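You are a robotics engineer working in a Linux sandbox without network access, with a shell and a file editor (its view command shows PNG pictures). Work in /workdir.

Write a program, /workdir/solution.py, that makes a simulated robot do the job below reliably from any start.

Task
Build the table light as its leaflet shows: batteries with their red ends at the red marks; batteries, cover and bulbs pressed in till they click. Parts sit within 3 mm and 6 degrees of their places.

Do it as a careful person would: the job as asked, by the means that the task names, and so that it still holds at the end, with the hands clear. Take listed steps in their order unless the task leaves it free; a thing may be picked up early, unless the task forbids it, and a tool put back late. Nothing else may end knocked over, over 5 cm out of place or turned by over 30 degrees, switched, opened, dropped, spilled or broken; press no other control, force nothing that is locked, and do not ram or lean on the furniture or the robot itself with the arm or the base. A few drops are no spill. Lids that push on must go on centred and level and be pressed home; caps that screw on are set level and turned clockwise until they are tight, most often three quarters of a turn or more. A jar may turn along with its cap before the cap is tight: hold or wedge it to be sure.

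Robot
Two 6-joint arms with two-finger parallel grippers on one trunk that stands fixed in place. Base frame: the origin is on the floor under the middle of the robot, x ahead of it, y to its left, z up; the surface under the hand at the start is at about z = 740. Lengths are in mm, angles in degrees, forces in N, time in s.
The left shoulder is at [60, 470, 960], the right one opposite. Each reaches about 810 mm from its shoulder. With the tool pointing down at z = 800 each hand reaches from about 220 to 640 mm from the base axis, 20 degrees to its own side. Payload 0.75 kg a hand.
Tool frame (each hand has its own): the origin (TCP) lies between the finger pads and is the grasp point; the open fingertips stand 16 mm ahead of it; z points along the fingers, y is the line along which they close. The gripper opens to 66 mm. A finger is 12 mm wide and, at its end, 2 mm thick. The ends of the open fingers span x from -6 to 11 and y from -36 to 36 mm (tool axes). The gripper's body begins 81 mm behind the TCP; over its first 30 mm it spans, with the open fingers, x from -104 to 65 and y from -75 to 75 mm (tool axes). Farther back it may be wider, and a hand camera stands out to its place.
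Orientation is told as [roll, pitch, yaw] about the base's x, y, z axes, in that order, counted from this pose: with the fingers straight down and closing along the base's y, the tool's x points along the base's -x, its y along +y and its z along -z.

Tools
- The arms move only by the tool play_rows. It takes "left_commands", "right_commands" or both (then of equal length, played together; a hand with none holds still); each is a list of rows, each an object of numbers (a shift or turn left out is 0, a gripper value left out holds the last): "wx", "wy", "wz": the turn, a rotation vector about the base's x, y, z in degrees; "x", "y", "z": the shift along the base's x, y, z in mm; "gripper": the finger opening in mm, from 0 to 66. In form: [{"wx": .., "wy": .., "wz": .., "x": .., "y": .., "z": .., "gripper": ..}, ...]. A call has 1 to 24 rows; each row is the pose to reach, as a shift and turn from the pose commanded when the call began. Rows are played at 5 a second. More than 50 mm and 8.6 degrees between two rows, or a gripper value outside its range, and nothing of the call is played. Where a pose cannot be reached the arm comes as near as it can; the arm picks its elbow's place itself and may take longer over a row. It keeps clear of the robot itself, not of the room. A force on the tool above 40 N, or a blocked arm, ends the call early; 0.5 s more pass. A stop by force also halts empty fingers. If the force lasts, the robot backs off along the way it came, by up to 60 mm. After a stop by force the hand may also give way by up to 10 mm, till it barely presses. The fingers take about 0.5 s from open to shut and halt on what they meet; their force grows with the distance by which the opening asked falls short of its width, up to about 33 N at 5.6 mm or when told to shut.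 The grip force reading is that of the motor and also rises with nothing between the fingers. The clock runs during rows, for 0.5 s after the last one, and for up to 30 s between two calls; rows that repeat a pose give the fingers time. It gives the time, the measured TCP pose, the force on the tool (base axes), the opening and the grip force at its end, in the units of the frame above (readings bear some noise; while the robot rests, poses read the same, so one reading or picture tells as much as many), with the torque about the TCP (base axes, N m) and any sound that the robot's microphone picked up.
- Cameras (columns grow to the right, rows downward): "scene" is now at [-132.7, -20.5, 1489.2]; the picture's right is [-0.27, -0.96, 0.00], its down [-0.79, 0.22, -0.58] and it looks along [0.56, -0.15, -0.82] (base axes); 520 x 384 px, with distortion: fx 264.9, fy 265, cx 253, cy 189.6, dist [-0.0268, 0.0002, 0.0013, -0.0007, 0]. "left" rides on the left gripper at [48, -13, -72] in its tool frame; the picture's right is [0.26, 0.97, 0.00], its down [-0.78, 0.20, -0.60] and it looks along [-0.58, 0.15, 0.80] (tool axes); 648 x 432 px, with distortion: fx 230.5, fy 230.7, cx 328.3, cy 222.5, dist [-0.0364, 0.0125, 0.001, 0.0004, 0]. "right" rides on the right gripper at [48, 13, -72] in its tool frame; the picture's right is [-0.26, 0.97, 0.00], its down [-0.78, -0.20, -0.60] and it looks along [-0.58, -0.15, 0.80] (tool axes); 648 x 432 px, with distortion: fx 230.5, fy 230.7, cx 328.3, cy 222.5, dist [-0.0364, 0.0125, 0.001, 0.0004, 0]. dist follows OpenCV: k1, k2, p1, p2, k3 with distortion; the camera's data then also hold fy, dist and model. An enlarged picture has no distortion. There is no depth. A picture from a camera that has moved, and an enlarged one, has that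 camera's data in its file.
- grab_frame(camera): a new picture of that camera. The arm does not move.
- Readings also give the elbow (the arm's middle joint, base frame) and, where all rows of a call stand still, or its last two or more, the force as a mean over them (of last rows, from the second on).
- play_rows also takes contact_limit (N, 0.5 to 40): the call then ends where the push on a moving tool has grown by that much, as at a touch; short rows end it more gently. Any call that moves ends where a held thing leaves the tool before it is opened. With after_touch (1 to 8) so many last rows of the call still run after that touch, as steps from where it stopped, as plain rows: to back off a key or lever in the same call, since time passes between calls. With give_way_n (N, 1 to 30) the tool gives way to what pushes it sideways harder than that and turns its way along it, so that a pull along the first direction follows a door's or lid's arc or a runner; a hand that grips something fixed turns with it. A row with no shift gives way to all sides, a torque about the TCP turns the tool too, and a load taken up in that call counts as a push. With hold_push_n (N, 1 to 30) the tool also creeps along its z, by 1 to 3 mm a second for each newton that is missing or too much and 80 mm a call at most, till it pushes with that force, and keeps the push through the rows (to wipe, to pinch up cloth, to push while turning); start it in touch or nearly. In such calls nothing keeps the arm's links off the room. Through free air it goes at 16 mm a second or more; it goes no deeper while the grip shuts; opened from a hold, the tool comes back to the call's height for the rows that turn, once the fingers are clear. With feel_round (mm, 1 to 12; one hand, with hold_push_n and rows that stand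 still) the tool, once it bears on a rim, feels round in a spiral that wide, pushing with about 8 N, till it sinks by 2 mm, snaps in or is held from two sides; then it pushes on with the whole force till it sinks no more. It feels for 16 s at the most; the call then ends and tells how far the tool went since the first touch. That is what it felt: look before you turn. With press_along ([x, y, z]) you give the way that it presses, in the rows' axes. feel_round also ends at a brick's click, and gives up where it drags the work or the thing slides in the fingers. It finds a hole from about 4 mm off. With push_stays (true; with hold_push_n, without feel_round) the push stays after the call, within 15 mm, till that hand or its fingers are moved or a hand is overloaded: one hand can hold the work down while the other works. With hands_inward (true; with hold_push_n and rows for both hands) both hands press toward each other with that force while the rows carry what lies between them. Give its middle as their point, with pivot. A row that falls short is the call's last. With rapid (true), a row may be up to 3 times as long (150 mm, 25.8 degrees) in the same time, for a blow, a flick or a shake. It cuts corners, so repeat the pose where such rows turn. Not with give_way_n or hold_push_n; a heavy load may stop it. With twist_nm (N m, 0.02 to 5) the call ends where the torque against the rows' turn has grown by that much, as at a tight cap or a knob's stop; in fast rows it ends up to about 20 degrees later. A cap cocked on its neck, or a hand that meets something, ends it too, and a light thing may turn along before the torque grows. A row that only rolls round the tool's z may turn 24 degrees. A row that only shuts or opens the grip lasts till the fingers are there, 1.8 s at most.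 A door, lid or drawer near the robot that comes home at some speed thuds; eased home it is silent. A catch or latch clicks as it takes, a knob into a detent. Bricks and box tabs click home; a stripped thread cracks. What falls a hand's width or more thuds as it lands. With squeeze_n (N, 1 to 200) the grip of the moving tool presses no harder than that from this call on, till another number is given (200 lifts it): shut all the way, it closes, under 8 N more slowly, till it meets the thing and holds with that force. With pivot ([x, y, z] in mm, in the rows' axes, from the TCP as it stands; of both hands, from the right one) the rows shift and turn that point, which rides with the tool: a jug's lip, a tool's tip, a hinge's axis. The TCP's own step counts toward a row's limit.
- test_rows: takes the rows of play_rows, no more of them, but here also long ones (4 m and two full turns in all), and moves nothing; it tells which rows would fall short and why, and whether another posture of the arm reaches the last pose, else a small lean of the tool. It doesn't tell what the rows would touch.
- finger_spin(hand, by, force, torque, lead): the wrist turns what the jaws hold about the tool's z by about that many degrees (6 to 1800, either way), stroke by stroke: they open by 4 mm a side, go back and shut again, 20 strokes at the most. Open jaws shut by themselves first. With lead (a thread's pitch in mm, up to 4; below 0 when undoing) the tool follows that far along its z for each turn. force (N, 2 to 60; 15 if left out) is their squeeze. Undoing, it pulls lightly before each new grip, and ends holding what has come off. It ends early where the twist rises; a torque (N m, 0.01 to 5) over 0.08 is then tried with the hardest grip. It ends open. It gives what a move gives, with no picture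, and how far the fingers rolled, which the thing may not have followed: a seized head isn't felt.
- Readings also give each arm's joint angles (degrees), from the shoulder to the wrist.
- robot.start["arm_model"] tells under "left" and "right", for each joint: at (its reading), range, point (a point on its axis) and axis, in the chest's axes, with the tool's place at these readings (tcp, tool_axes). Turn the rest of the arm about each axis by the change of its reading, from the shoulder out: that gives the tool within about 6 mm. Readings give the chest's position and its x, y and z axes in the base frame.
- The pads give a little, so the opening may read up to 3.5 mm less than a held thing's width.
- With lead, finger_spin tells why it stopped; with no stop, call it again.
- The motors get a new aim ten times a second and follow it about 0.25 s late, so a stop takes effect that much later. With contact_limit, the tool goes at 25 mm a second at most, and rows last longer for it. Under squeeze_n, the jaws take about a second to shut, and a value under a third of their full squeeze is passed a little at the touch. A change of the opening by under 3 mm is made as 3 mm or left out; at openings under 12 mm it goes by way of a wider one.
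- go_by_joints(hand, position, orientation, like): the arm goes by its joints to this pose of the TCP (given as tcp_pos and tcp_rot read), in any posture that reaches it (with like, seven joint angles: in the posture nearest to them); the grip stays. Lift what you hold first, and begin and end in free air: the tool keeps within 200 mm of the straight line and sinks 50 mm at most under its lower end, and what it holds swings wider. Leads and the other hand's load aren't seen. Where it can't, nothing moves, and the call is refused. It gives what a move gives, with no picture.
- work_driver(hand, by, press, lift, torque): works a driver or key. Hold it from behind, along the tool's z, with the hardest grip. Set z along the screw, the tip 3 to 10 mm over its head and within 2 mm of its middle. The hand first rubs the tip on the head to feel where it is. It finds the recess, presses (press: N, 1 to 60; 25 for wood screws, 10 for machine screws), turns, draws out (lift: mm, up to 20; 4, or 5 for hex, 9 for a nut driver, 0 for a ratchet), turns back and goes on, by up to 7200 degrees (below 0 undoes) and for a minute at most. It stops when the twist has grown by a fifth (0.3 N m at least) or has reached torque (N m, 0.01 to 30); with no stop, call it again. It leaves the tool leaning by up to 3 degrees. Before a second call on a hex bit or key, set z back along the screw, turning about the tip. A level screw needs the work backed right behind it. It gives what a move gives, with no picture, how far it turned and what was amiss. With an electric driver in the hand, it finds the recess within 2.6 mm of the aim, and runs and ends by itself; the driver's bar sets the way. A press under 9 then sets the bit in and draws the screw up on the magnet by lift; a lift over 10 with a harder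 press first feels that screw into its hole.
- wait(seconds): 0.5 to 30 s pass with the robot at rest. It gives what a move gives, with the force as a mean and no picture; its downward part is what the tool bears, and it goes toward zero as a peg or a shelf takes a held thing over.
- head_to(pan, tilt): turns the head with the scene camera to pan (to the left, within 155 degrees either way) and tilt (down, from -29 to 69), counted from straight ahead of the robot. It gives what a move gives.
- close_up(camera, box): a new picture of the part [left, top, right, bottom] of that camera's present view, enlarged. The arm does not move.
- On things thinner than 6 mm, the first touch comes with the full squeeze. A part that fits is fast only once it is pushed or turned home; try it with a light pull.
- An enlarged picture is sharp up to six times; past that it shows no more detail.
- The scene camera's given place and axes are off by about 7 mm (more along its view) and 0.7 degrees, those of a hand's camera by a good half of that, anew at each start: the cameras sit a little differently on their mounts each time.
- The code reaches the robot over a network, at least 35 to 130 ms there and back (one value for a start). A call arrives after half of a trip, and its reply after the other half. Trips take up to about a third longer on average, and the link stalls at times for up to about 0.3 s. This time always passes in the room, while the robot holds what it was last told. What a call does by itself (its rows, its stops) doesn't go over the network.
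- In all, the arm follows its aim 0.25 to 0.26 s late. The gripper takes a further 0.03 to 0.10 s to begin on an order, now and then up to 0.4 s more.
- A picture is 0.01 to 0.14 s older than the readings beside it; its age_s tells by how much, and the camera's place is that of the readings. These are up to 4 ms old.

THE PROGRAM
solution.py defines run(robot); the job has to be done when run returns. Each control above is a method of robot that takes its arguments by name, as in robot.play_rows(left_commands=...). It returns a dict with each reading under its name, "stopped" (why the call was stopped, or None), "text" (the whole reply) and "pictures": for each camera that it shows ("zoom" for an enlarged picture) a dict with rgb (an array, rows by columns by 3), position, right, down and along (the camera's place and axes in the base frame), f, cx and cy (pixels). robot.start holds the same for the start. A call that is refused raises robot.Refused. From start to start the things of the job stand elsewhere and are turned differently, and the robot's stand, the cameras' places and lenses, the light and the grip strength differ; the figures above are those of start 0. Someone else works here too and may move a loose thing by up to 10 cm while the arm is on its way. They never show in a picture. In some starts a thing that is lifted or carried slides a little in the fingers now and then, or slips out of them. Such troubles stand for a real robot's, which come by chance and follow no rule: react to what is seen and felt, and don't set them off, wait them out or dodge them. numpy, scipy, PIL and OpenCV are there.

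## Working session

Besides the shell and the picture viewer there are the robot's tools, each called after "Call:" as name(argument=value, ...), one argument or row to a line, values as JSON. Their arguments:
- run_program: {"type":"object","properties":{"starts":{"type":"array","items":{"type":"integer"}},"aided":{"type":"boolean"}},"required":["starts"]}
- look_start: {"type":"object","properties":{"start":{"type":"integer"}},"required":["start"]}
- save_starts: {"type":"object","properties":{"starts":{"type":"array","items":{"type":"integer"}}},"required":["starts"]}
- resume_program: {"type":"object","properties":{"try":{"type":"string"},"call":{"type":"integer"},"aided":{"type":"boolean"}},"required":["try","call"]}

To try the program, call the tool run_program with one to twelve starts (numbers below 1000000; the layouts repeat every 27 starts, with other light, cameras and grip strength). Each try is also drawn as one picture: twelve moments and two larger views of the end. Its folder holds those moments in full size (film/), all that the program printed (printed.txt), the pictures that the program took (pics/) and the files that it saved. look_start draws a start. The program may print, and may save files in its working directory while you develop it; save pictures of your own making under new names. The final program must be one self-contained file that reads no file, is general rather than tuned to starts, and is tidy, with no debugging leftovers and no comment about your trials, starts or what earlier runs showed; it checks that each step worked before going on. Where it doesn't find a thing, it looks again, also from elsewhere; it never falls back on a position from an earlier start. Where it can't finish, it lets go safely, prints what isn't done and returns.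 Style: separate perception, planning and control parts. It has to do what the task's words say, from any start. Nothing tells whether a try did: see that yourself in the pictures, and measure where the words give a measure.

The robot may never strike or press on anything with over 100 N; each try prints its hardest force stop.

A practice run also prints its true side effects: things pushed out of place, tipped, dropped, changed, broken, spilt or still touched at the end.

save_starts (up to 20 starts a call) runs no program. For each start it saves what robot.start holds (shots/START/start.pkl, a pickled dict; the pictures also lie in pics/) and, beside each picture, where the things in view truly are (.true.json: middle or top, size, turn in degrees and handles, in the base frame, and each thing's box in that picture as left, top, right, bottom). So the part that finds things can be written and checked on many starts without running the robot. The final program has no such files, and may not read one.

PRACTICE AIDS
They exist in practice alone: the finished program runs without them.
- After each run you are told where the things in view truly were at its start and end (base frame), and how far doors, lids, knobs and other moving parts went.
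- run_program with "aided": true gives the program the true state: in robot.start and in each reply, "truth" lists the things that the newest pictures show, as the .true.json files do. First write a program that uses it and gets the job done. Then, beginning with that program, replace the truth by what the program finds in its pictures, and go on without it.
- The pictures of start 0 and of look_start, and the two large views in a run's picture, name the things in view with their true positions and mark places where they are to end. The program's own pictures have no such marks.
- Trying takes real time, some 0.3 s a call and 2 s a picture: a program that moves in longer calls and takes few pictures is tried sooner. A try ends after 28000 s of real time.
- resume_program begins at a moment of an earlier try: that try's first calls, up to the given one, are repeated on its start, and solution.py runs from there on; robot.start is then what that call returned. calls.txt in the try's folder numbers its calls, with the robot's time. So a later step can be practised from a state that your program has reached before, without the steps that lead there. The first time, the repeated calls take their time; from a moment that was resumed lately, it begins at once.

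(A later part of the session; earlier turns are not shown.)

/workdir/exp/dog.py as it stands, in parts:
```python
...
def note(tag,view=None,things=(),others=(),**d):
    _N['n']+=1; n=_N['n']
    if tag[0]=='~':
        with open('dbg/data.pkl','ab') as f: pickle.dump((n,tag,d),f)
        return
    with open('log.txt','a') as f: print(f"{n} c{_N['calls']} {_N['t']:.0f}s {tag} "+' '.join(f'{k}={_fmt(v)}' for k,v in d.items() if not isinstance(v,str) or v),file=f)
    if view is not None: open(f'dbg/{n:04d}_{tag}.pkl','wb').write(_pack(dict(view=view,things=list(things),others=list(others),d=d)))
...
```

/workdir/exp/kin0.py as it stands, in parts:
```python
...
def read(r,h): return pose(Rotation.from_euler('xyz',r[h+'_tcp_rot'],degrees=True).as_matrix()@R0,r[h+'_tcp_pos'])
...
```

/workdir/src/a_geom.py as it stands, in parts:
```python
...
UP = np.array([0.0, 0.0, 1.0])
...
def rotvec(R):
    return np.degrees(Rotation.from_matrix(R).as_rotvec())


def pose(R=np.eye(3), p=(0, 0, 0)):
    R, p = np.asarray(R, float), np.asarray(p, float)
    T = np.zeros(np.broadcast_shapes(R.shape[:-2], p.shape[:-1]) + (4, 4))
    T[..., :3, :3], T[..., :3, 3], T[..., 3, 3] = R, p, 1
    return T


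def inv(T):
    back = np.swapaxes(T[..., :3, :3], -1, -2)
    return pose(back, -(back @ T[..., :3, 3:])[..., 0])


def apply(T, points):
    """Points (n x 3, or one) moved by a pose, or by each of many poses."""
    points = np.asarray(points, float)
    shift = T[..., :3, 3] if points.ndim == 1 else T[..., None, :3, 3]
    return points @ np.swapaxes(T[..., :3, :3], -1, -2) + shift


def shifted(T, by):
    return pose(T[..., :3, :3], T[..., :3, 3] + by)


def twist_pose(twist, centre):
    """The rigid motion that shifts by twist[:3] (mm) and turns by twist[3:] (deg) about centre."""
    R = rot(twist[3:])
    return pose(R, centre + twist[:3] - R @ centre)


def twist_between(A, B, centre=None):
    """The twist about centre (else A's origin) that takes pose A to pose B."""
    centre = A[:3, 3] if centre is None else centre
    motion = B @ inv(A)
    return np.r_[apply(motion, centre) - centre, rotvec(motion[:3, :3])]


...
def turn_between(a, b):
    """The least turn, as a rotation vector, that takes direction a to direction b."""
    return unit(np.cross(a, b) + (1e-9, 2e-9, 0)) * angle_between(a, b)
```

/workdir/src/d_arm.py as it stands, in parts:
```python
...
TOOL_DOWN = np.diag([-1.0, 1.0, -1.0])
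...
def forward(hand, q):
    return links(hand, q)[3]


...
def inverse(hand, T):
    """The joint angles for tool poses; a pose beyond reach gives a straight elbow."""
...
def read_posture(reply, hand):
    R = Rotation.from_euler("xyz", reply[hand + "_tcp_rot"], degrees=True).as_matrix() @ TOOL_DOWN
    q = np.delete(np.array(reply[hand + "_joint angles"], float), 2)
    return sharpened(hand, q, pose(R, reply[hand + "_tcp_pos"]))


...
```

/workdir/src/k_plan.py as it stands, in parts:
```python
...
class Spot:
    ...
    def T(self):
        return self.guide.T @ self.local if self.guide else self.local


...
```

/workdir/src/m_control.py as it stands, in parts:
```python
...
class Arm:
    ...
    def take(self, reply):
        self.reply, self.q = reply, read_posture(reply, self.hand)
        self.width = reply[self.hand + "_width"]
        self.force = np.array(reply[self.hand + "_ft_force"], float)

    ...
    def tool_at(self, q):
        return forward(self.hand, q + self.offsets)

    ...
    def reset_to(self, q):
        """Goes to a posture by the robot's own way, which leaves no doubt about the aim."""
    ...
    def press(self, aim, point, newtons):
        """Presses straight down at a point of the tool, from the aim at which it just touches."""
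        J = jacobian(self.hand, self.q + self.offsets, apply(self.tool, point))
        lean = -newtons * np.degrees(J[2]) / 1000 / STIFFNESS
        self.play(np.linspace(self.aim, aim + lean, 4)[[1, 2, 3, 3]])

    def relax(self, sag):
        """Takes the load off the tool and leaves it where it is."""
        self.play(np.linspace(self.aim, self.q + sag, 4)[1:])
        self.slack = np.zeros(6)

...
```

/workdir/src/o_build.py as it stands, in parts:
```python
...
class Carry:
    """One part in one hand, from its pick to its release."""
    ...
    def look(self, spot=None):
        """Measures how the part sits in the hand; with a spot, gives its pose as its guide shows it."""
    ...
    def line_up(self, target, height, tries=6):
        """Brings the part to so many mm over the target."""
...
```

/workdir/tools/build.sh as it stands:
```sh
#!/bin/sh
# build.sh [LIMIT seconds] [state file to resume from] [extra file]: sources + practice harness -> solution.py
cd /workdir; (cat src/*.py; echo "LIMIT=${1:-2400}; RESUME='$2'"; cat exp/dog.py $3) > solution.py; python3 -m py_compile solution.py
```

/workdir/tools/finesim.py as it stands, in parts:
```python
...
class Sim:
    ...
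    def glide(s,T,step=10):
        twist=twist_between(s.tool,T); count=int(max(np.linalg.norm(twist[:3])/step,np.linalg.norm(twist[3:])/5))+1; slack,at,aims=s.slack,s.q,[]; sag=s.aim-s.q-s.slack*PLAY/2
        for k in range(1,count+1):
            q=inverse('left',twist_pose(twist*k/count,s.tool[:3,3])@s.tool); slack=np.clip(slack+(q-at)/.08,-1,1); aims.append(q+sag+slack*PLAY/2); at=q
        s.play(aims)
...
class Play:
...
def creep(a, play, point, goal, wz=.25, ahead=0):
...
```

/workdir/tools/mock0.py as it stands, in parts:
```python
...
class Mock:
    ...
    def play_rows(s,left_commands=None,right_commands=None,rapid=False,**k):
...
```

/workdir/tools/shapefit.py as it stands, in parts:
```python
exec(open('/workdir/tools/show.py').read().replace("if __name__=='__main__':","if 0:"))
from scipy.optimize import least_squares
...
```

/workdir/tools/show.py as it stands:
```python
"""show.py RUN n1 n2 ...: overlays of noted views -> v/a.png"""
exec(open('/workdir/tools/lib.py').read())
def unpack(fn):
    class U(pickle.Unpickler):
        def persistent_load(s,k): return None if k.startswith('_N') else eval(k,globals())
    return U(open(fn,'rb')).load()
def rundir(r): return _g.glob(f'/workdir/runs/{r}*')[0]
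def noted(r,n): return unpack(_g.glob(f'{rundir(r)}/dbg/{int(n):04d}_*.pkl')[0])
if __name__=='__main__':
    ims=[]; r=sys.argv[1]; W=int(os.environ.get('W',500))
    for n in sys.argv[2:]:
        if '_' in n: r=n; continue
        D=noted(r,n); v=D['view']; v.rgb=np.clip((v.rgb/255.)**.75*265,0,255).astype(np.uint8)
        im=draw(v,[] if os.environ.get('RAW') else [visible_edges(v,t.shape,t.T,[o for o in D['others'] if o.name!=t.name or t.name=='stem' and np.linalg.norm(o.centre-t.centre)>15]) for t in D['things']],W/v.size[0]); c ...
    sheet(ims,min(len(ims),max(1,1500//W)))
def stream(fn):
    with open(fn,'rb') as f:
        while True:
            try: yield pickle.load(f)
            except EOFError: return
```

```bash
cd /workdir && cat > exp/peg.py <<'E'
exec(open('/workdir/tools/finesim.py').read().split('class Play:')[1].split('def fixed')[0].join(['class Play:','']))
RANDOM=np.random.default_rng(0)
def insert(self,spot):
    a=self.arm; part=self.part; target=self.look(spot); rg=np.random.default_rng(2)
    self.line_up(target,spot.clear+14,tries=1)
    for k,r in enumerate([0,1,1.5,.5,2,0,1,1.5,.5,2,1,2.5]):
        target=self.look(spot); a.glide(shifted(target,(spot.entry+10)*UP)@inv(self.hold)); sag=a.sag
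        point=self.hold[:3,3]; th=rg.uniform(0,6.28); hole=target[:3,3]+spot.entry*UP; goal=hole+r*np.array([np.cos(th),np.sin(th),0]); p=Play(a.aim-a.q,a.slack)
        for i in range(8):
            off=apply(a.tool,point)-goal
            if i>1 and off[2]<3.5 and np.linalg.norm(off[:2])<.4+.04*i: break
            creep(a,p,point,goal+max(2,off[2]*.55)*UP)
        tip=lambda: apply(a.tool,point)-hole
        target=self.look(spot); hole=target[:3,3]+spot.entry*UP; point=self.hold[:3,3]
        note('over',r=r,i=i,tip=tip(),tilt=turn_between(UP,part.T[:3,2]),f=a.force)
        if k>=10:
            rep=self.crew.eyes.robot.play_rows(left_commands=[{}]*4,hold_push_n=10,feel_round=4,press_along=[0,0,-1]); a.take(rep)
            note('feel',tip=tip(),f=a.force,t=[(x,y) for x,y in rep.items() if not x.startswith(('left_','right','chest','head','text','pict','truth'))])
            target=self.look(spot); note('after',tip=part.T[:3,3]-target[:3,3]-spot.entry*UP,tilt=turn_between(UP,part.T[:3,2]))
            a.take(self.crew.eyes.robot.play_rows(left_commands=[{'z':10*j} for j in range(1,7)])); a.reset_to(a.q); continue
        goal=hole+np.r_[tip()[:2],0]
        creep(a,p,point,goal-3*UP); note('down',tip=tip(),f=a.force); touch=a.aim
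        for N in (3,6):
            if tip()[2]<-3.5: break
            a.press(touch,point,N); note('press',N=N,tip=tip(),f=a.force)
        if k==5 or k==0:
            a.glide(shifted(a.tool,(-18-tip()[2])*UP),4,sag); note('deep',tip=tip(),f=a.force); touch=a.aim
            for N in (3,8): a.press(touch,point,N); note('press',N=N,tip=tip(),f=a.force)
        a.relax(sag)
        target=self.look(spot); note('after',tip=part.T[:3,3]-target[:3,3]-spot.entry*UP,tilt=turn_between(UP,part.T[:3,2]))
        a.glide(shifted(a.tool,(20-tip()[2])*UP),6,sag)
    raise SystemExit
Carry.insert=insert
E
grep -n "robot" src/g_eyes.py | head -5; tools/build.sh 1200 /workdir/runs/019_start8/dbg/state_222.pkl exp/peg.py && echo ok
```

```text
32:    def __init__(self, robot, calibration):
33:        self.robot, self.calibration = robot, calibration
34:        self.lens = robot.start["pictures"]
41:        reply = self.robot.close_up(camera=camera, box=[*corner.tolist(), *(corner + box).tolist()])
67:        self.robot.head_to(pan=pan, tilt=tilt)
ok
```

Call:
resume_program(
  try="019_start8",
  call=222,
  aided=true,
)

```text
start 8: the program crashed; ended at 436 s after 160 calls; force stops 0; side effects: light stem4 is still touched; picture: runs/022_start8/film.png
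truly, at the start (base frame, mm): table light base middle [356.0, 19.0, 761.0], turned -162.0 degrees; short stem middle [247.0, 172.0, 770.0], turned -43.0 degrees; red shade middle [224.0, -147.0, 764.0], turned -179.0 degrees; medium stem middle [432.0, 217.0, 765.0], turned -106.0 degrees; yellow shade middle [530.0, -211.0, 768.0], turned 111.0 degrees; tall stem middle [245.0, 407.0, 798.0], turned -180.0 degrees; green shade middle [404.0, -300.0, 768.0], turned 44.0 degrees; medium stem middle [221.0, 244.0, 780.0], turned 131.0 degrees; purple shade middle [474.0, -284.0, 768.0], turned -79.0 degrees; short stem middle [506.0, 298.0, 778.0], turned 163.0 degrees; blue shade middle [482.0, -117.0, 768.0], turned 89.0 degrees; push-in bulb middle [397.0, 431.0, 755.0], turned -102.0 degrees; push-in bulb middle [307.0, 171.0, 747.0], turned 174.0 degrees; push-in bulb middle [399.0, 318.0, 755.0], turned -131.0 degrees; push-in bulb middle [533.0, 345.0, 755.0], turned -5.0 degrees; battery middle [599.0, 331.0, 747.0], turned 108.0 degrees
truly, at the end (base frame, mm): table light base middle [353.0, 30.0, 761.0], turned -166.0 degrees; short stem middle [247.0, 172.0, 770.0], turned -43.0 degrees; red shade middle [224.0, -147.0, 764.0], turned -179.0 degrees; medium stem middle [432.0, 217.0, 766.0], turned -106.0 degrees; yellow shade middle [530.0, -211.0, 768.0], turned 111.0 degrees; tall stem middle [245.0, 407.0, 798.0], turned -180.0 degrees; green shade middle [404.0, -300.0, 768.0], turned 44.0 degrees; medium stem middle [221.0, 244.0, 780.0], turned 131.0 degrees; purple shade middle [474.0, -284.0, 768.0], turned -79.0 degrees; short stem middle [262.0, -21.0, 803.0], turned -14.0 degrees; blue shade middle [482.0, -117.0, 768.0], turned 89.0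 degrees; push-in bulb middle [397.0, 431.0, 755.0], turned -101.0 degrees; push-in bulb middle [307.0, 171.0, 747.0], turned 174.0 degrees; push-in bulb middle [399.0, 318.0, 755.0], turned -131.0 degrees; push-in bulb middle [533.0, 345.0, 755.0], turned -5.0 degrees; battery middle [374.0, 63.0, 780.0], turned -166.0 degrees
base: not found where it was
Traceback (most recent call last):
  File "solution.py", line 2756, in run
    b=_unpack(RESUME); _N['calls']=int(RESUME.split('_')[-1][:-4]); resume(b)
                                                                    ~~~~~~^^^
  File "solution.py", line 2761, in resume
    b.build(); b.crew.park(b.scout.bench.obstacles())
    ~~~~~~~^^
  File "solution.py", line 2676, in build
    self.work_on(seats)
    ~~~~~~~~~~~~^^^^^^^
  File "solution.py", line 2693, in work_on
    carry.put(move.spot)
    ~~~~~~~~~^^^^^^^^^^^
  File "solution.py", line 2541, in put
    self.insert(spot)
    ~~~~~~~~~~~^^^^^^
  File "solution.py", line 2775, in insert
    target=self.look(spot); hole=target[:3,3]+spot.entry*UP; point=self.hold[:3,3]
  File "solution.py", line 2528, in look
    raise Lost(guide, "not found where it was")
<run_path>.Lost: base: not found where it was
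```

```bash
cd /workdir && grep -v " held " runs/022_start8/log.txt | cut -d' ' -f1,4- | cut -c1-200
```

```text
1 MOVE part=stem at=[512 294 778] arm=left cost=0.11 to=[270 -40 752] seat=True
3 loose share=0.90 n=160 like=0.77
4 inspect d=[-1.2 -0.5 -0.0 0.1 0.2 -0.0] over=-0.87 grip=(array([  0., -25.,   0.]), 39.0, np.float64(51.0), np.float64(0.2))
12 grip left=2.06 miss=[1.0 -1.4 -0.5 0.8 -1.1 -0.6] width=37.40 f=[3.0 -0.9 3.5] ff=33.10
16 guide share=0.97 n=122 d=[-0.3 5.1 0.7 -0.1 0.0 -0.5]
19 guide share=0.94 n=110 d=[-0.4 5.0 0.6 -0.1 -0.0 -0.6]
21 guide share=0.96 n=111 d=[-0.4 5.1 0.3 -0.1 -0.2 -0.4]
22 over r=0 i=6 tip=[0.1 0.7 1.3] tilt=[-1.3 -0.7 0.0] f=[0.4 -1.2 1.9]
23 down tip=[-0.9 -0.3 -1.3] f=[0.4 0.5 2.1]
24 press N=3 tip=[-0.6 -1.5 -5.3] f=[0.8 -0.9 2.5]
25 deep tip=[-0.4 -2.2 -15.5] f=[1.1 -1.1 2.4]
26 press N=3 tip=[-1.3 -0.5 -18.0] f=[-1.8 1.5 3.0]
27 press N=8 tip=[-1.2 -0.7 -18.1] f=[1.3 -1.2 11.8]
29 guide share=0.90 n=101 d=[-1.2 6.2 0.2 0.3 -0.1 -0.8]
30 after tip=[-0.1 -1.7 -18.2] tilt=[-1.6 -1.5 0.0]
32 guide share=0.97 n=123 d=[-1.2 6.4 0.7 -0.1 -0.0 -0.8]
34 guide share=0.93 n=107 d=[-1.2 6.3 0.6 -0.1 -0.1 -1.0]
35 over r=1 i=7 tip=[0.6 1.5 5.0] tilt=[-0.5 -0.0 0.0] f=[-2.5 1.4 -0.7]
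36 down tip=[0.4 -0.2 -0.9] f=[0.1 -0.8 5.3]
37 press N=3 tip=[-0.3 -1.0 -1.1] f=[-0.9 0.1 7.0]
38 press N=6 tip=[-0.2 -0.9 -1.1] f=[-0.7 0.3 11.1]
40 guide share=0.93 n=109 d=[-1.0 6.4 0.5 -0.1 -0.2 -0.9]
41 after tip=[0.9 0.5 -1.3] tilt=[-0.7 -1.0 0.0]
43 guide share=0.97 n=120 d=[-1.0 6.3 0.7 -0.1 -0.0 -0.9]
45 guide share=0.94 n=107 d=[-1.2 6.4 0.5 -0.1 -0.1 -1.0]
46 over r=1.50 i=5 tip=[1.7 -0.7 0.7] tilt=[-0.0 0.2 0.0] f=[-3.1 3.5 -1.4]
47 down tip=[1.4 -1.5 1.5] f=[-1.4 2.8 -0.5]
48 press N=3 tip=[0.6 -0.7 1.2] f=[-2.0 0.7 0.1]
49 press N=6 tip=[0.8 0.6 -0.9] f=[1.5 -3.0 0.2]
51 guide share=0.94 n=105 d=[-1.3 6.5 0.5 -0.1 -0.2 -0.9]
52 after tip=[2.3 0.5 -1.1] tilt=[0.1 0.2 0.0]
54 guide share=0.97 n=120 d=[-1.3 6.3 0.5 -0.1 -0.0 -0.9]
56 guide share=0.95 n=108 d=[-1.1 6.5 0.4 -0.1 -0.1 -1.0]
57 over r=0.50 i=5 tip=[1.5 0.5 2.1] tilt=[-0.1 0.1 0.0] f=[0.6 -1.9 0.5]
58 down tip=[1.1 -1.3 -0.7] f=[0.2 2.6 4.0]
59 press N=3 tip=[1.5 -2.2 -0.8] f=[-1.1 1.3 7.2]
60 press N=6 tip=[1.6 -2.4 -0.8] f=[-0.6 0.4 10.1]
62 guide share=0.96 n=107 d=[-1.2 6.4 0.6 -0.1 -0.0 -1.0]
63 after tip=[3.7 -2.4 -1.3] tilt=[-0.7 -0.3 0.0]
65 guide share=0.97 n=119 d=[-1.2 6.3 0.6 -0.1 -0.0 -0.9]
67 guide share=0.95 n=109 d=[-1.0 6.3 0.5 -0.1 -0.1 -0.9]
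68 over r=2 i=4 tip=[-0.7 0.0 1.9] tilt=[-0.4 -0.1 0.0] f=[-0.2 -0.2 0.4]
69 down tip=[-1.1 -1.2 -1.8] f=[-0.5 1.6 0.7]
70 press N=3 tip=[-1.6 -0.5 -5.2] f=[-2.2 1.2 1.6]
72 guide share=0.89 n=112 d=[-1.7 7.1 0.5 -0.1 -0.2 -1.1]
73 after tip=[-0.3 -1.1 -5.3] tilt=[-0.5 0.2 0.0]
75 guide share=0.98 n=123 d=[-1.8 7.4 0.8 -0.1 -0.0 -1.2]
77 guide share=0.94 n=108 d=[-2.0 7.6 0.5 -0.1 -0.1 -1.3]
78 over r=0 i=7 tip=[1.8 -0.0 5.3] tilt=[0.4 0.4 0.0] f=[0.4 0.7 -0.2]
79 down tip=[1.6 -3.0 -0.7] f=[0.2 -0.4 4.6]
80 press N=3 tip=[1.5 -3.4 -0.8] f=[-0.7 -0.5 7.8]
81 press N=6 tip=[1.6 -3.4 -0.8] f=[-2.7 3.1 10.8]
82 deep tip=[0.7 -11.9 -1.1] f=[-4.6 5.5 17.4]
83 press N=3 tip=[-0.1 -15.0 -1.7] f=[-5.6 4.0 16.9]
84 press N=8 tip=[-0.3 -15.7 -1.8] f=[-4.1 3.8 21.7]
86 guide share=0.93 n=107 d=[-1.9 7.4 0.1 -0.1 -0.1 -1.3]
87 after tip=[3.1 -4.3 -0.5] tilt=[11.4 -4.4 0.0]
89 guide share=0.96 n=121 d=[-1.8 7.3 0.7 -0.1 -0.0 -1.2]
91 guide share=0.99 n=119 d=[-1.7 7.1 -0.2 0.3 -0.0 -1.2]
92 over r=1 i=7 tip=[0.5 1.4 3.6] tilt=[-1.8 -1.3 0.0] f=[0.7 -1.0 1.4]
93 down tip=[-0.7 -0.5 -0.7] f=[0.2 -1.4 3.9]
94 press N=3 tip=[-0.7 -1.2 -1.9] f=[-0.1 -2.5 6.1]
95 press N=6 tip=[-3.1 6.6 -14.4] f=[-0.8 -1.6 2.0]
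97 guide share=0.92 n=118 d=[-4.6 14.9 -0.4 0.4 -0.1 -3.2]
98 after tip=[-0.2 -1.2 -15.0] tilt=[-1.7 -0.4 0.0]
100 guide share=0.97 n=120 d=[-4.4 15.0 0.1 -0.1 -0.1 -3.0]
102 guide share=0.97 n=115 d=[-4.6 14.6 -0.1 0.3 -0.0 -3.2]
103 over r=1.50 i=4 tip=[3.0 1.4 2.1] tilt=[0.0 -0.2 0.0] f=[-1.0 1.8 -0.4]
104 down tip=[2.8 -0.7 -0.2] f=[-3.2 3.4 5.3]
105 press N=3 tip=[3.3 -1.3 -0.1] f=[-4.0 4.2 7.7]
106 press N=6 tip=[3.4 -1.5 -0.1] f=[-4.2 3.0 10.5]
108 guide share=0.98 n=114 d=[-4.5 14.6 0.0 0.3 -0.1 -3.2]
109 after tip=[3.0 -0.7 -0.4] tilt=[-0.4 -0.2 0.0]
111 guide share=0.96 n=121 d=[-4.4 14.6 0.2 -0.1 -0.2 -3.0]
113 guide share=0.97 n=118 d=[-4.4 14.5 -0.2 0.3 -0.1 -3.1]
114 over r=0.50 i=2 tip=[0.4 1.0 1.5] tilt=[-0.6 -0.2 0.0] f=[-0.4 1.8 2.7]
115 down tip=[-0.9 -0.3 -1.4] f=[-1.4 1.7 4.1]
116 press N=3 tip=[-1.5 0.7 -5.3] f=[-0.1 0.1 2.4]
118 guide share=0.95 n=119 d=[-5.1 16.2 -0.2 0.3 0.0 -3.5]
119 after tip=[-0.1 0.4 -6.1] tilt=[-0.1 -0.1 0.0]
121 guide share=0.94 n=120 d=[-6.0 18.1 0.4 -0.2 -0.2 -3.9]
123 guide share=0.21 n=125 d=[-0.5 0.5 -0.1 -0.0 -0.1 -0.5]
```

```bash
cd /workdir && cat > /tmp/t8.py <<'E'
exec(open('/workdir/tools/show.py').read().replace("__name__=='__main__'","False"))
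np.set_printoptions(precision=2,suppress=True,linewidth=250,formatter={'float':lambda x:f'{x:5.2f}' if abs(x)>1e-9 else '    .'})
b=unpack('runs/019_start8/dbg/state_222.pkl'); a=b.crew.arms[0]; T=forward('left',a.aim); q=a.q; aim=a.aim
for n,k,arg,r in stream(rundir('022')+'/dbg/calls.pkl'):
    if k=='play_rows' and 'left_commands' in arg:
        row=arg['left_commands'][-1]; tw=np.array([row.get(x,0) for x in ("x","y","z","wx","wy","wz")]); T=twist_pose(tw,T[:3,3])@T
        a2=inverse('left',T); q2=read_posture(r,'left'); tip=np.array([0,0,0]); 
        if int(sys.argv[1])<=n<=int(sys.argv[2]): print(n,len(arg['left_commands']),'R' if abs(tw[3:]).max()>.01 else ' ','da',a2-aim,'dq',q2-q,'lag',a2-q2,'d',forward('left',q2)[:3,3]-forward('left',q)[:3,3],'fz',r['left_ft_force'][2])
        aim,q=a2,q2
print(q)
E
python3 /tmp/t8.py 243 325
```

```text
244 1 R da [ 1.22 -1.78  1.23 -0.84 -2.18 -0.41] dq [ 0.64 -0.33  0.79 -0.39 -1.55 -0.06] lag [ 0.46 -2.28  0.24 -0.06 -0.61 -0.10] d [-2.70 -1.80 -1.10] fz -2.4
245 3   da [-0.12  0.66  1.01  0.84 -1.36 -1.32] dq [ 0.01 -0.00  1.23  0.69 -1.52 -1.32] lag [ 0.33 -1.61  0.02  0.08 -0.46 -0.10] d [-0.70  1.61 -5.20] fz -1.1
246 2   da [-0.50  0.13  0.00  0.16  0.12 -0.60] dq [-0.11 -0.00  0.03  0.21  0.01 -0.68] lag [-0.07 -1.48 -0.01  0.03 -0.35 -0.02] d [ 0.50  0.19  0.10] fz -0.8
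247 2   da [-0.06  0.32  0.19  0.27 -0.40 -0.44] dq [-0.02 -0.02  0.06  0.19 -0.29 -0.27] lag [-0.10 -1.14  0.13  0.11 -0.46 -0.18] d [ 0.60 -0.60  0.20] fz 0.5
248 2   da [ 0.44  0.04  0.45  0.17 -0.61  0.08] dq [-0.02 -0.00  0.66  0.18 -0.75 -0.06] lag [ 0.36 -1.10 -0.08  0.10 -0.32 -0.05] d [-0.00  1.50 -3.01] fz -0.1
249 2   da [ 0.02  0.28  0.17  0.24 -0.38 -0.32] dq [ 0.00  0.00  0.29  0.30 -0.37 -0.30] lag [ 0.39 -0.83 -0.21  0.03 -0.34 -0.06] d [-0.30  0.19 -1.09] fz 1.0
250 2   da [ 0.05  0.27  0.11  0.20 -0.34 -0.25] dq [ 0.07 -0.01  0.14  0.22 -0.42 -0.25] lag [ 0.37 -0.54 -0.23  0.01 -0.26 -0.06] d [-0.10 -0.80 -0.20] fz 1.9
252 2   da [-0.11  0.61 -0.18  0.26 -0.31 -0.45] dq [ 0.02  0.39  0.01  0.29 -0.27 -0.36] lag [ 0.24 -0.32 -0.42 -0.02 -0.30 -0.15] d [-0.30 -0.29 -3.20] fz 2.1
253 4 R da [    .  0.43  0.21 -0.19  0.04  0.00] dq [ 0.20  0.45  0.01 -0.09 -0.74 -0.45] lag [ 0.04 -0.34 -0.22 -0.12  0.48  0.30] d [-0.10 -1.10 -4.10] fz 2.5
254 4 R da [ 0.27  0.71  0.69  1.44 -2.47 -2.01] dq [ 0.03  0.95  0.63  1.19 -1.79 -1.62] lag [ 0.28 -0.58 -0.15  0.14 -0.20 -0.08] d [ 0.10 -0.30 -10.20] fz 2.4
255 4 R da [    .  0.43  0.21 -0.18  0.04  0.00] dq [-0.00  0.05  0.45  0.20 -0.28 -0.69] lag [ 0.28 -0.21 -0.39 -0.24  0.12  0.61] d [-0.90  1.60 -2.50] fz 3.0
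256 4 R da [    .  0.71  0.34 -0.29  0.07  0.01] dq [ 0.02  0.00  0.03  0.02 -0.13  0.15] lag [ 0.26  0.50 -0.09 -0.55  0.32  0.47] d [ 0.10 -0.19 -0.10] fz 11.8
257 3 R da [-0.08 -2.16 -0.24  0.71 -0.73 -0.53] dq [ 0.08 -0.01 -0.05 -0.18 -0.06  0.40] lag [ 0.11 -1.64 -0.28  0.34 -0.35 -0.46] d [-0.10 -0.40  0.20] fz -1.8
259 7 R da [-0.01 -4.66 -1.60 -3.23  4.54  4.53] dq [ 0.02 -4.18 -0.78 -3.03  4.37  3.73] lag [ 0.07 -2.12 -1.10  0.14 -0.18  0.34] d [-0.90  1.41 37.90] fz -3.9
261 1 R da [-0.76  3.28 -1.79  1.24  1.65 -0.97] dq [-0.52  1.47 -1.52  1.09  1.39 -0.56] lag [-0.16 -0.30 -1.37  0.29  0.07 -0.07] d [ 2.00 -1.91 -4.70] fz 0.4
262 2   da [-0.26  0.80 -0.08  0.41 -0.48 -0.79] dq [-0.32  0.86 -0.26  0.40 -0.08 -0.63] lag [-0.11 -0.36 -1.19  0.30 -0.32 -0.23] d [ 2.20  0.61 -6.10] fz 0.9
263 3   da [-0.01 -1.13 -0.15 -0.63  1.08  0.94] dq [-0.08  0.00 -0.35 -0.40  0.88  0.27] lag [-0.04 -1.49 -0.99  0.06 -0.13  0.43] d [-0.10  1.09  1.10] fz -2.5
264 2   da [ 0.62 -0.17 -0.02 -0.20 -0.15  0.75] dq [ 0.13 -0.00 -0.06 -0.13  0.03  0.59] lag [ 0.46 -1.66 -0.94 -0.01 -0.30  0.59] d [-0.80 -0.50  0.20] fz -2.5
265 3   da [ 0.08 -0.27  2.35  1.04 -1.77 -1.47] dq [ 0.14 -0.03  1.28  0.74 -1.72 -0.63] lag [ 0.40 -1.89  0.12  0.29 -0.36 -0.26] d [-1.40  0.90 -5.10] fz -2.1
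266 2   da [-0.18  0.29 -0.47 -0.06  0.24 -0.04] dq [ 0.00 -0.02  0.02  0.01  0.04 -0.09] lag [ 0.21 -1.58 -0.37  0.21 -0.16 -0.21] d [-0.20  0.10  0.10] fz -2.7
267 2   da [-0.37  0.20 -0.27  0.03  0.23 -0.31] dq [ 0.02  0.02 -0.02 -0.00  0.11 -0.32] lag [-0.18 -1.39 -0.63  0.24 -0.04 -0.19] d [-0.50  0.10 -0.10] fz -2.0
268 2   da [-0.12  0.11  0.11  0.13 -0.12 -0.29] dq [-0.10 -0.00 -0.02  0.07  0.04 -0.14] lag [-0.21 -1.28 -0.50  0.31 -0.20 -0.34] d [ 0.70  0.21  0.20] fz -1.3
269 2   da [-0.01  0.27 -0.36 -0.04  0.08  0.06] dq [-0.05  0.00 -0.01  0.05 -0.03 -0.15] lag [-0.17 -1.01 -0.85  0.22 -0.09 -0.13] d [ 0.50 -0.00  0.10] fz -0.7
271 4   da [ 0.32  0.64  2.79  1.88 -2.97 -2.44] dq [-0.03  0.04  1.68  1.86 -2.61 -2.34] lag [ 0.18 -0.40  0.26  0.24 -0.45 -0.23] d [-0.01  0.21 -6.20] fz 5.3
272 4 R da [    .  0.43  0.21 -0.19  0.04  0.00] dq [ 0.00 -0.02  0.22  0.61 -0.33 -0.34] lag [ 0.18  0.04  0.25 -0.56 -0.08  0.12] d [-0.50 -0.61 -0.20] fz 7.0
273 4 R da [    .  0.43  0.21 -0.20  0.04  0.00] dq [ 0.01 -0.02  0.03 -0.04 -0.03 -0.06] lag [ 0.17  0.49  0.43 -0.72 -0.01  0.19] d [ 0.00  0.10  0.00] fz 11.1
274 3 R da [-0.06 -1.42 -1.22  0.78 -0.11  0.12] dq [ 0.06 -0.02 -0.03 -0.19 -0.08  0.23] lag [ 0.06 -0.91 -0.77  0.26 -0.04  0.08] d [ 0.10 -0.20  0.10] fz -0.2
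276 4 R da [-0.07 -2.80 -1.30 -2.09  2.65  2.78] dq [ 0.01 -1.93 -0.55 -1.70  2.31  2.37] lag [-0.02 -1.79 -1.52 -0.13  0.30  0.49] d [-0.50  1.00 18.00] fz -4.5
278 1 R da [-0.35  2.58 -0.95  1.33  0.46 -1.20] dq [-0.17  1.02 -1.03  0.82  0.69 -0.62] lag [-0.20 -0.22 -1.43  0.38  0.07 -0.09] d [ 0.40 -2.69 -3.10] fz 1.3
279 3   da [-0.24  0.90  0.26  0.68 -0.83 -1.17] dq [-0.23  0.86 -0.14  0.58 -0.47 -0.82] lag [-0.21 -0.18 -1.03  0.48 -0.28 -0.44] d [ 2.00 -0.20 -6.40] fz 1.4
280 2   da [ 0.09  0.33 -0.20  0.06 -0.15 -0.03] dq [ 0.00  0.40  0.01  0.11 -0.30 -0.07] lag [-0.13 -0.24 -1.23  0.43 -0.13 -0.39] d [ 0.20  0.00 -3.50] fz 1.1
281 2   da [ 0.04 -0.70  0.14 -0.32  0.43  0.50] dq [ 0.01  0.03 -0.13 -0.21  0.43  0.02] lag [-0.09 -0.97 -0.97  0.32 -0.13  0.08] d [-0.70  0.60  0.00] fz -1.6
282 2   da [-0.05  0.95 -0.36  0.34 -0.45 -0.53] dq [-0.03  0.49 -0.23  0.27 -0.41 -0.14] lag [-0.11 -0.51 -1.10  0.39 -0.17 -0.30] d [ 1.20 -1.31 -2.90] fz 1.6
283 2   da [-0.02 -0.68 -0.00 -0.38  0.56  0.54] dq [-0.03  0.01 -0.11 -0.16  0.49 -0.02] lag [-0.10 -1.20 -0.99  0.17 -0.10  0.27] d [-0.61  0.80  0.20] fz -1.4
285 2   da [ 0.03 -0.14  0.19  0.02 -0.06 -0.01] dq [ 0.01 -0.01 -0.02 -0.02 -0.06  0.03] lag [-0.07 -1.33 -0.79  0.21 -0.10  0.23] d [ 0.20 -0.20  0.20] fz -0.5
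286 4 R da [    .  0.43  0.21 -0.20  0.03  0.00] dq [ 0.03 -0.00  0.04 -0.08  0.20 -0.10] lag [-0.10 -0.89 -0.62  0.09 -0.26  0.33] d [-0.80  0.60 -0.30] fz 0.1
287 4 R da [    .  0.43  0.20 -0.20  0.03 -0.00] dq [-0.04  0.03  0.37  0.04 -0.39 -0.04] lag [-0.06 -0.50 -0.78 -0.15  0.16  0.37] d [ 0.20  1.20 -2.10] fz 0.2
288 3 R da [ 0.14 -0.34 -0.07  0.31 -0.28 -0.09] dq [ 0.01  0.02 -0.12 -0.12 -0.27  0.30] lag [ 0.06 -0.86 -0.74  0.27  0.14 -0.02] d [ 1.19 -0.89  0.40] fz -0.7
290 4 R da [-0.09 -2.73 -1.29 -1.78  2.45  2.71] dq [-0.00 -1.72 -0.73 -1.49  2.28  2.31] lag [-0.02 -1.87 -1.30 -0.01  0.31  0.39] d [-0.09  0.39 17.40] fz -3.5
292 1 R da [ 0.62  1.49  2.35  1.73 -2.22 -2.16] dq [ 0.39  0.10  0.77  0.98 -1.29 -1.25] lag [ 0.21 -0.48  0.28  0.73 -0.62 -0.52] d [-3.61 -1.89 -3.40] fz 1.1
293 2   da [-0.83  0.65 -0.61  0.13  0.38 -0.82] dq [-0.43  0.61  0.02  0.23  0.10 -0.88] lag [-0.19 -0.44 -0.34  0.64 -0.34 -0.47] d [ 2.40  2.60 -5.50] fz 2.2
294 2   da [ 0.08  0.46  0.28  0.40 -0.63 -0.52] dq [ 0.03  0.54  0.05  0.43 -0.57 -0.52] lag [-0.14 -0.53 -0.11  0.60 -0.40 -0.46] d [ 0.01 -0.71 -4.60] fz 2.9
295 2   da [ 0.10  0.14 -0.33 -0.12  0.10  0.24] dq [-0.03  0.08 -0.00  0.01 -0.06 -0.05] lag [-0.02 -0.47 -0.44  0.48 -0.24 -0.17] d [ 0.30  0.10 -0.70] fz 1.0
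296 2   da [-0.00 -0.62  0.37 -0.14  0.20  0.20] dq [ 0.01 -0.03  0.03 -0.06  0.22  0.04] lag [-0.03 -1.05 -0.10  0.40 -0.26 -0.02] d [-0.70  0.60 -0.00] fz -1.2
297 2   da [-0.08  0.37  0.17  0.31 -0.39 -0.51] dq [-0.01  0.03  0.03  0.20 -0.25 -0.25] lag [-0.10 -0.71  0.03  0.51 -0.40 -0.28] d [ 0.40 -0.60 -0.10] fz 0.5
299 2   da [ 0.14  0.86 -0.37  0.26 -0.46 -0.27] dq [ 0.01  0.42  0.02  0.37 -0.58 -0.27] lag [ 0.02 -0.26 -0.36  0.40 -0.29 -0.28] d [ 0.50 -0.89 -3.40] fz 4.0
300 4 R da [    .  0.43  0.21 -0.20  0.03  0.00] dq [-0.02  0.04  0.03  0.29 -0.26 -0.36] lag [ 0.04  0.13 -0.19 -0.09  0.00  0.08] d [ 0.40 -0.70 -0.10] fz 7.2
301 4 R da [    .  0.43  0.21 -0.20  0.03  0.00] dq [-0.01  0.03 -0.03  0.06 -0.01 -0.04] lag [ 0.05  0.53  0.05 -0.36  0.05  0.12] d [ 0.10 -0.20  0.00] fz 10.1
302 3 R da [-0.12 -1.64 -0.34  0.87 -0.48 -0.27] dq [-0.01 -0.03  0.07  0.03 -0.41 -0.04] lag [-0.05 -1.07 -0.36  0.48 -0.02 -0.11] d [ 1.10 -0.51  0.10] fz -0.9
304 4 R da [-0.10 -2.77 -1.16 -1.76  2.21  2.45] dq [-0.01 -1.89 -0.38 -1.64  2.27  2.35] lag [-0.15 -1.96 -1.14  0.36 -0.07 -0.00] d [-0.90  1.91 16.90] fz -4.2
306 1 R da [ 0.60  1.58  1.83  1.28 -1.43 -1.53] dq [ 0.20 -0.02  1.07  1.09 -1.49 -0.88] lag [ 0.25 -0.37 -0.38  0.55 -0.00 -0.65] d [-2.20 -0.40 -3.80] fz 1.5
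307 2   da [ 0.17  0.64 -0.45  0.09 -0.24  0.01] dq [ 0.24  0.51  0.09  0.13 -0.30 -0.12] lag [ 0.19 -0.24 -0.92  0.51  0.06 -0.52] d [-2.20 -0.30 -5.00] fz 0.8
308 2   da [-0.09  0.35  0.10  0.28 -0.32 -0.47] dq [ 0.03  0.45 -0.05  0.32 -0.30 -0.63] lag [ 0.07 -0.34 -0.77  0.46  0.04 -0.36] d [-0.20 -0.60 -3.50] fz 1.9
309 2   da [-0.39  0.15 -0.21  0.02  0.24 -0.32] dq [-0.03  0.15  0.00 -0.06  0.09 -0.14] lag [-0.29 -0.34 -0.98  0.54  0.20 -0.54] d [-0.10  0.70 -1.50] fz 0.5
310 2   da [-0.18 -0.22  0.30  0.07  0.03 -0.23] dq [-0.16  0.03  0.01  0.10 -0.01 -0.29] lag [-0.31 -0.59 -0.69  0.51  0.24 -0.49] d [ 1.20  0.50 -0.20] fz 0.4
312 2   da [ 0.19  0.86 -0.36  0.27 -0.49 -0.24] dq [-0.02  0.47  0.03  0.35 -0.49 -0.32] lag [-0.11 -0.20 -1.08  0.43  0.23 -0.41] d [ 0.50 -0.40 -3.90] fz 0.7
313 4 R da [    .  0.43  0.21 -0.20  0.03  0.00] dq [-0.07  0.41 -0.03  0.25  0.04 -0.55] lag [-0.04 -0.19 -0.84 -0.02  0.22  0.14] d [-0.30  0.60 -3.40] fz 1.6
314 3 R da [ 0.02 -0.81 -0.11  0.34 -0.03 -0.42] dq [-0.03  0.05 -0.12  0.16  0.13 -0.30] lag [ 0.01 -1.04 -0.84  0.16  0.06  0.02] d [ 0.00 -0.40  0.30] fz -1.2
316 5 R da [-0.13 -3.17 -1.41 -1.94  3.15  2.66] dq [-0.02 -2.61 -0.73 -2.01  2.77  2.60] lag [-0.09 -1.60 -1.52  0.24  0.45  0.08] d [ 0.21  0.50 24.90] fz -3.0
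318 1 R da [ 0.41  2.07  1.52  0.67 -1.35 -1.28] dq [ 0.10  0.53  0.92  0.80 -1.17 -1.39] lag [ 0.21 -0.06 -0.92  0.11  0.26  0.19] d [-2.01  1.31 -8.50] fz 0.7
319 2   da [-0.78  0.21 -0.10  0.15  0.31 -0.82] dq [-0.33  0.36  0.02  0.01  0.38 -0.36] lag [-0.24 -0.21 -1.05  0.25  0.19 -0.27] d [ 1.20  2.70 -3.50] fz 0.5
320 2   da [ 0.34  1.19 -2.17 -0.56  0.62  1.09] dq [-0.01  1.20 -1.54 -0.28  0.48  0.35] lag [ 0.11 -0.21 -1.68 -0.03  0.33  0.47] d [ 2.40 -3.80 -3.49] fz 0.7
321 2   da [-0.20 -0.57  0.30 -0.12  0.32  0.02] dq [ 0.03 -0.01 -0.09 -0.19  0.37  0.09] lag [-0.13 -0.78 -1.29  0.05  0.28  0.40] d [-0.80  0.50  0.20] fz -0.2
322 2   da [ 0.22 -0.11  0.04 -0.07 -0.05  0.26] dq [-0.00  0.01 -0.05 -0.05  0.05  0.15] lag [ 0.10 -0.90 -1.21  0.03  0.18  0.51] d [ 0.10  0.00  0.10] fz -1.0
323 2   da [-0.03 -0.04  0.04  0.00  0.02 -0.03] dq [ 0.00  0.01 -0.03 -0.01  0.03  0.02] lag [ 0.06 -0.95 -1.14  0.04  0.17  0.47] d [ 0.00 -0.10  0.10] fz -0.4
324 2   da [ 0.02  0.19 -0.31 -0.07  0.09  0.12] dq [-0.01 -0.02 -0.16 -0.13  0.09  0.17] lag [ 0.09 -0.73 -1.28  0.11  0.17  0.42] d [ 0.50 -0.41  0.90] fz -0.3
325 2   da [-0.13 -0.32  0.05 -0.12  0.29  0.09] dq [-0.01 -0.01 -0.02 -0.07  0.33  0.07] lag [-0.03 -1.05 -1.21  0.06  0.13  0.44] d [-0.70  0.70  0.00] fz -1.6
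[53.54 35.27 96.28 62.45 42.78 -105.68]
```

```bash
cd /workdir && cat >> /tmp/t8.py <<'E'
C={n:r for n,k,arg,r in stream(rundir('022')+'/dbg/calls.pkl')}
print('offsets',a.offsets)
D=noted('022',20); P=D['things'][0].T
t0=a.tool_at(read_posture(C[250],'left')); hold=inv(t0)@P; print(hold[:3,3])
for n in (250,252,253):
    t=a.tool_at(read_posture(C[n],'left')); print(n,t[:3,3],(t@hold)[:3,3],twist_between(t0,t), C[n]['left_tcp_pos'],C[n]['left_tcp_rot'])
E
python3 /tmp/t8.py 0 0; sed -n 14,26p runs/022_start8/log.txt | cut -c1-150; cat src/g_eyes.py | sed -n 1,98p
```

```text
[53.54 35.27 96.28 62.45 42.78 -105.68]
offsets [ 1.27  0.42 -0.68 -2.24 -1.14  2.64]
[22.29  1.97 47.40]
250 [269.49 -31.59 823.97] [270.02 -33.88 771.61] [    .     .     .     .     .     .] [272.6, -25.7, 826.2] [-2.1, -28.4, -109.4]
252 [269.15 -31.86 820.74] [269.60 -34.16 768.38] [-0.34 -0.27 -3.23 -0.00  0.08 -0.06] [272.3, -26.0, 823.0] [-2.2, -28.4, -109.4]
253 [268.98 -32.99 816.70] [269.90 -35.37 764.35] [-0.51 -1.41 -7.27 -0.08 -0.45 -0.38] [272.2, -27.1, 818.9] [-1.6, -28.3, -110.0]
24 c253 314s press N=3 tip=[-0.6 -1.5 -5.3] f=[0.8 -0.9 2.5]
25 c254 315s deep tip=[-0.4 -2.2 -15.5] f=[1.1 -1.1 2.4]
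26 c255 316s press N=3 tip=[-1.3 -0.5 -18.0] f=[-1.8 1.5 3.0]
27 c256 318s press N=8 tip=[-1.2 -0.7 -18.1] f=[1.3 -1.2 11.8]
28 c258 319s held share=0.80 n=114 d=[-0.2 0.0 0.2 0.1 0.0 -0.1] w=37.40
29 c258 319s guide share=0.90 n=101 d=[-1.2 6.2 0.2 0.3 -0.1 -0.8]
30 c258 319s after tip=[-0.1 -1.7 -18.2] tilt=[-1.6 -1.5 0.0]
31 c260 321s held share=0.89 n=143 d=[0.2 -0.1 -0.3 -0.0 0.5 -0.1] w=37.40
32 c260 321s guide share=0.97 n=123 d=[-1.2 6.4 0.7 -0.1 -0.0 -0.8]
33 c270 330s held share=0.84 n=141 d=[-0.0 0.0 0.0 -0.1 0.0 -0.1] w=37.40
34 c270 330s guide share=0.93 n=107 d=[-1.2 6.3 0.6 -0.1 -0.1 -1.0]
35 c270 330s over r=1 i=7 tip=[0.6 1.5 5.0] tilt=[-0.5 -0.0 0.0] f=[-2.5 1.4 -0.7]
36 c271 332s down tip=[0.4 -0.2 -0.9] f=[0.1 -0.8 5.3]


# ======================================================================================
# Perception, part 3: taking pictures
# ======================================================================================

OVERVIEW_FOCAL = 1300.0
# The bench as rows of (x range, y range, height), for the scene camera to cover.
OVERVIEW_ROWS = [((170, 420), (-580, 540), 750), ((420, 760), (-640, 560), 750)]


def said_pose(picture):
    U, _, V = np.linalg.svd(np.c_[picture["right"], picture["down"], picture["along"]])
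    return pose(U @ V, picture["position"])


def pixel_of(lens, slopes):
    """Where rays (x/z, y/z) fall in a camera's plain picture."""
    k = np.r_[lens.get("dist", np.zeros(5))]
    r2 = (slopes ** 2).sum(axis=-1, keepdims=True)
    return lens["f"] * slopes * (1 + k[0] * r2 + k[1] * r2 ** 2) + (lens["cx"], lens["cy"])


def slopes_to(T, points):
    local = apply(inv(T), points)
    return local[..., :2] / np.maximum(local[..., 2:], 10.0)


class Eyes:
    """Turns the cameras' pictures into calibrated views."""

    def __init__(self, robot, calibration):
        self.robot, self.calibration = robot, calibration
        self.lens = robot.start["pictures"]

    def _close_up(self, camera, middle, width):
        """An enlargement of so many pixels' width round the middle."""
        size = np.array(self.lens[camera]["rgb"].shape[1::-1])
        box = np.round(size * np.clip(width / size[0], 1 / 6, 1.0)).astype(int)
        corner = np.clip(np.round(middle - box / 2), 0, size - box).astype(int)
        reply = self.robot.close_up(camera=camera, box=[*corner.tolist(), *(corner + box).tolist()])
        return reply["pictures"]["zoom"]

    def _close_up_of(self, camera, T, points, least):
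        lens = self.lens[camera]
        size = np.array(lens["rgb"].shape[1::-1])
        pixels = np.clip(pixel_of(lens, np.clip(slopes_to(T, points), -2, 2)), 0, size)
        lo, hi = pixels.min(axis=0), pixels.max(axis=0)
        return self._close_up(camera, (lo + hi) / 2, max(((hi - lo) / size).max(), least) * size[0])

    def _view(self, picture, name, q=None, blinds=()):
        source = (name, q, said_pose(picture))
        return View(picture["rgb"], picture["f"], (picture["cx"], picture["cy"]),
                    self.calibration.camera(source), blinds, source)

    def from_hand(self, arm, points, least=0.3):
        """A view from the hand that just holds the points, and at least that share of the field."""
        picture = self._close_up_of(arm.hand, arm.tool @ arm.mount, points, least)
        arm.q = sharpened(arm.hand, arm.q, said_pose(picture) @ inv(arm.said_mount))
        return self._view(picture, arm.hand, arm.q, finger_blinds(arm.mount, arm.width))

    def from_head(self, points):
        T = self.calibration.camera(("scene", None, said_pose(self.whole)))
        return self._view(self._close_up_of("scene", T, points, 0.0), "scene")

    def aim_head(self, pan, tilt):
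        self.robot.head_to(pan=pan, tilt=tilt)
        self.whole = self.robot.grab_frame(camera="scene")["pictures"]["scene"]

    def overview(self):
        """The whole bench, stitched from enlargements of the scene camera's picture."""
        width = self.whole["rgb"].shape[1] * self.whole["f"] / OVERVIEW_FOCAL
        tiles = []
        for xs, ys, z in OVERVIEW_ROWS:
            corners = [(x, y, z) for x in xs for y in ys]
            pixels = pixel_of(self.whole, slopes_to(said_pose(self.whole), corners))
            lo, hi = pixels.min(axis=0), pixels.max(axis=0)
            count = int(np.ceil((hi[0] - lo[0]) / (0.93 * width)))
            for u in np.linspace(lo[0] + width / 2, hi[0] - width / 2, count):
                tiles.append(self._close_up("scene", np.array([u, (lo[1] + hi[1]) / 2]), width))
        return self._view(stitch(tiles, self.whole), "scene")


def stitch(tiles, whole):
    """One picture from enlargements of the whole one, each brought to the whole one's colours."""
    spans = [(np.array([[0, 0], tile["rgb"].shape[1::-1]]) - (tile["cx"], tile["cy"])) / tile["f"]
             for tile in tiles]
    lo, hi = np.min(spans, axis=(0, 1)), np.max(spans, axis=(0, 1))
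    size, centre = tuple(((hi - lo) * OVERVIEW_FOCAL).astype(int).tolist()), -lo * OVERVIEW_FOCAL
    rgb = np.zeros((size[1], size[0], 3), np.uint8)
    for tile, span in zip(tiles, spans):
        (u0, v0), (u1, v1) = np.maximum(np.round(pixel_of(whole, span)), 0).astype(int)
        gain = whole["rgb"][v0:v1, u0:u1].mean(axis=(0, 1)) / tile["rgb"].mean(axis=(0, 1))
        k = OVERVIEW_FOCAL / tile["f"]
        M = np.c_[k * np.eye(2), centre - k * np.array([tile["cx"], tile["cy"]])]
        inside = cv2.warpAffine(np.full(tile["rgb"].shape[:2], 255, np.uint8), M, size) == 255
        rgb[inside] = cv2.warpAffine(np.clip(tile["rgb"] * gain, 0, 255), M, size)[inside]
    return dict(tiles[0], rgb=rgb, f=OVERVIEW_FOCAL, cx=centre[0], cy=centre[1])
```

```bash
cd /workdir && cat > /tmp/t9.py <<'E'
exec(open('/workdir/tools/show.py').read().replace("__name__=='__main__'","False"))
np.set_printoptions(precision=2,suppress=True,linewidth=250,formatter={'float':lambda x:f'{x:5.2f}' if abs(x)>1e-9 else '    .'})
b=unpack('runs/019_start8/dbg/state_222.pkl')
for a in b.crew.arms: print(a.hand,a.said_mount[:3,3],rotvec(a.said_mount[:3,:3]))
for run in ('019','022'):
  C={n:r for n,k,arg,r in stream(rundir(run)+'/dbg/calls.pkl')}; out={'left':[],'right':[]}
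  for line in open(rundir(run)+'/log.txt'):
    w=line.split()
    if w[3]!='held': continue
    v=noted(run,w[0])['view']; hand,q,S=v.source; c=int(w[1][1:]); r=C[max(k for k in C if k<c)]; a=b.crew.arms[hand=='right']
    R = Rotation.from_euler("xyz", r[hand + "_tcp_rot"], degrees=True).as_matrix() @ TOOL_DOWN; T=pose(R,r[hand+'_tcp_pos'])
    M=inv(T)@S@inv(a.said_mount); out[hand].append(np.r_[M[:3,3],rotvec(M[:3,:3])])
  for h in out:
    if out[h]: o=np.array(out[h]); print(run,h,len(o),'mean',o.mean(0),'sd',o.std(0))
print(o[:12])
E
python3 /tmp/t9.py; cat start0/pics/000_left.json
```

```text
left [47.77 -12.84 -71.97] [-31.21 -23.98 72.48]
right [47.84 12.95 -71.76] [-25.78 -33.32 100.85]
019 left 24 mean [ 0.85  0.14 -0.01  0.08  0.06  0.00] sd [ 0.37  0.37  0.16  0.05  0.05  0.04]
019 right 10 mean [ 1.09 -0.29  0.19  0.18  0.07  0.03] sd [ 0.24  0.33  0.15  0.04  0.02  0.02]
022 left 31 mean [ 1.06  0.35 -0.02  0.11  0.10  0.00] sd [ 0.15  0.23  0.16  0.04  0.04  0.03]
[[ 0.78 -0.48  0.19 -0.00 -0.04  0.00]
 [ 1.17  0.51 -0.07  0.12  0.14  0.03]
 [ 0.99  0.38  0.03  0.14  0.13 -0.00]
 [ 1.04  0.35  0.20  0.12  0.15  0.02]
 [ 0.91  0.18 -0.08  0.11  0.05  0.02]
 [ 1.17  0.32 -0.02  0.07  0.06 -0.01]
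 [ 0.84  0.31 -0.20  0.13  0.12 -0.00]
 [ 1.10  0.61 -0.01  0.14  0.13 -0.00]
 [ 1.16  0.77 -0.05  0.11  0.10  0.03]
 [ 0.83  0.31  0.19  0.05  0.12 -0.00]
 [ 1.16 -0.12 -0.03  0.19  0.09 -0.07]
 [ 0.94  0.27  0.02  0.11  0.14  0.03]]
{"position": [305.1, -5.2, 1029.6], "right": [-0.2506, 0.9679, 0.0207], "down": [0.7852, 0.1907, 0.5891], "along": [0.5661, 0.1639, -0.8078], "f": 230.5, "cx": 328.3, "cy": 222.5, "fy": 230.7, "dist": [-0.0364, 0.0125, 0.001, 0.0004, 0], "model": "radial", "age_s": 0.032}
```

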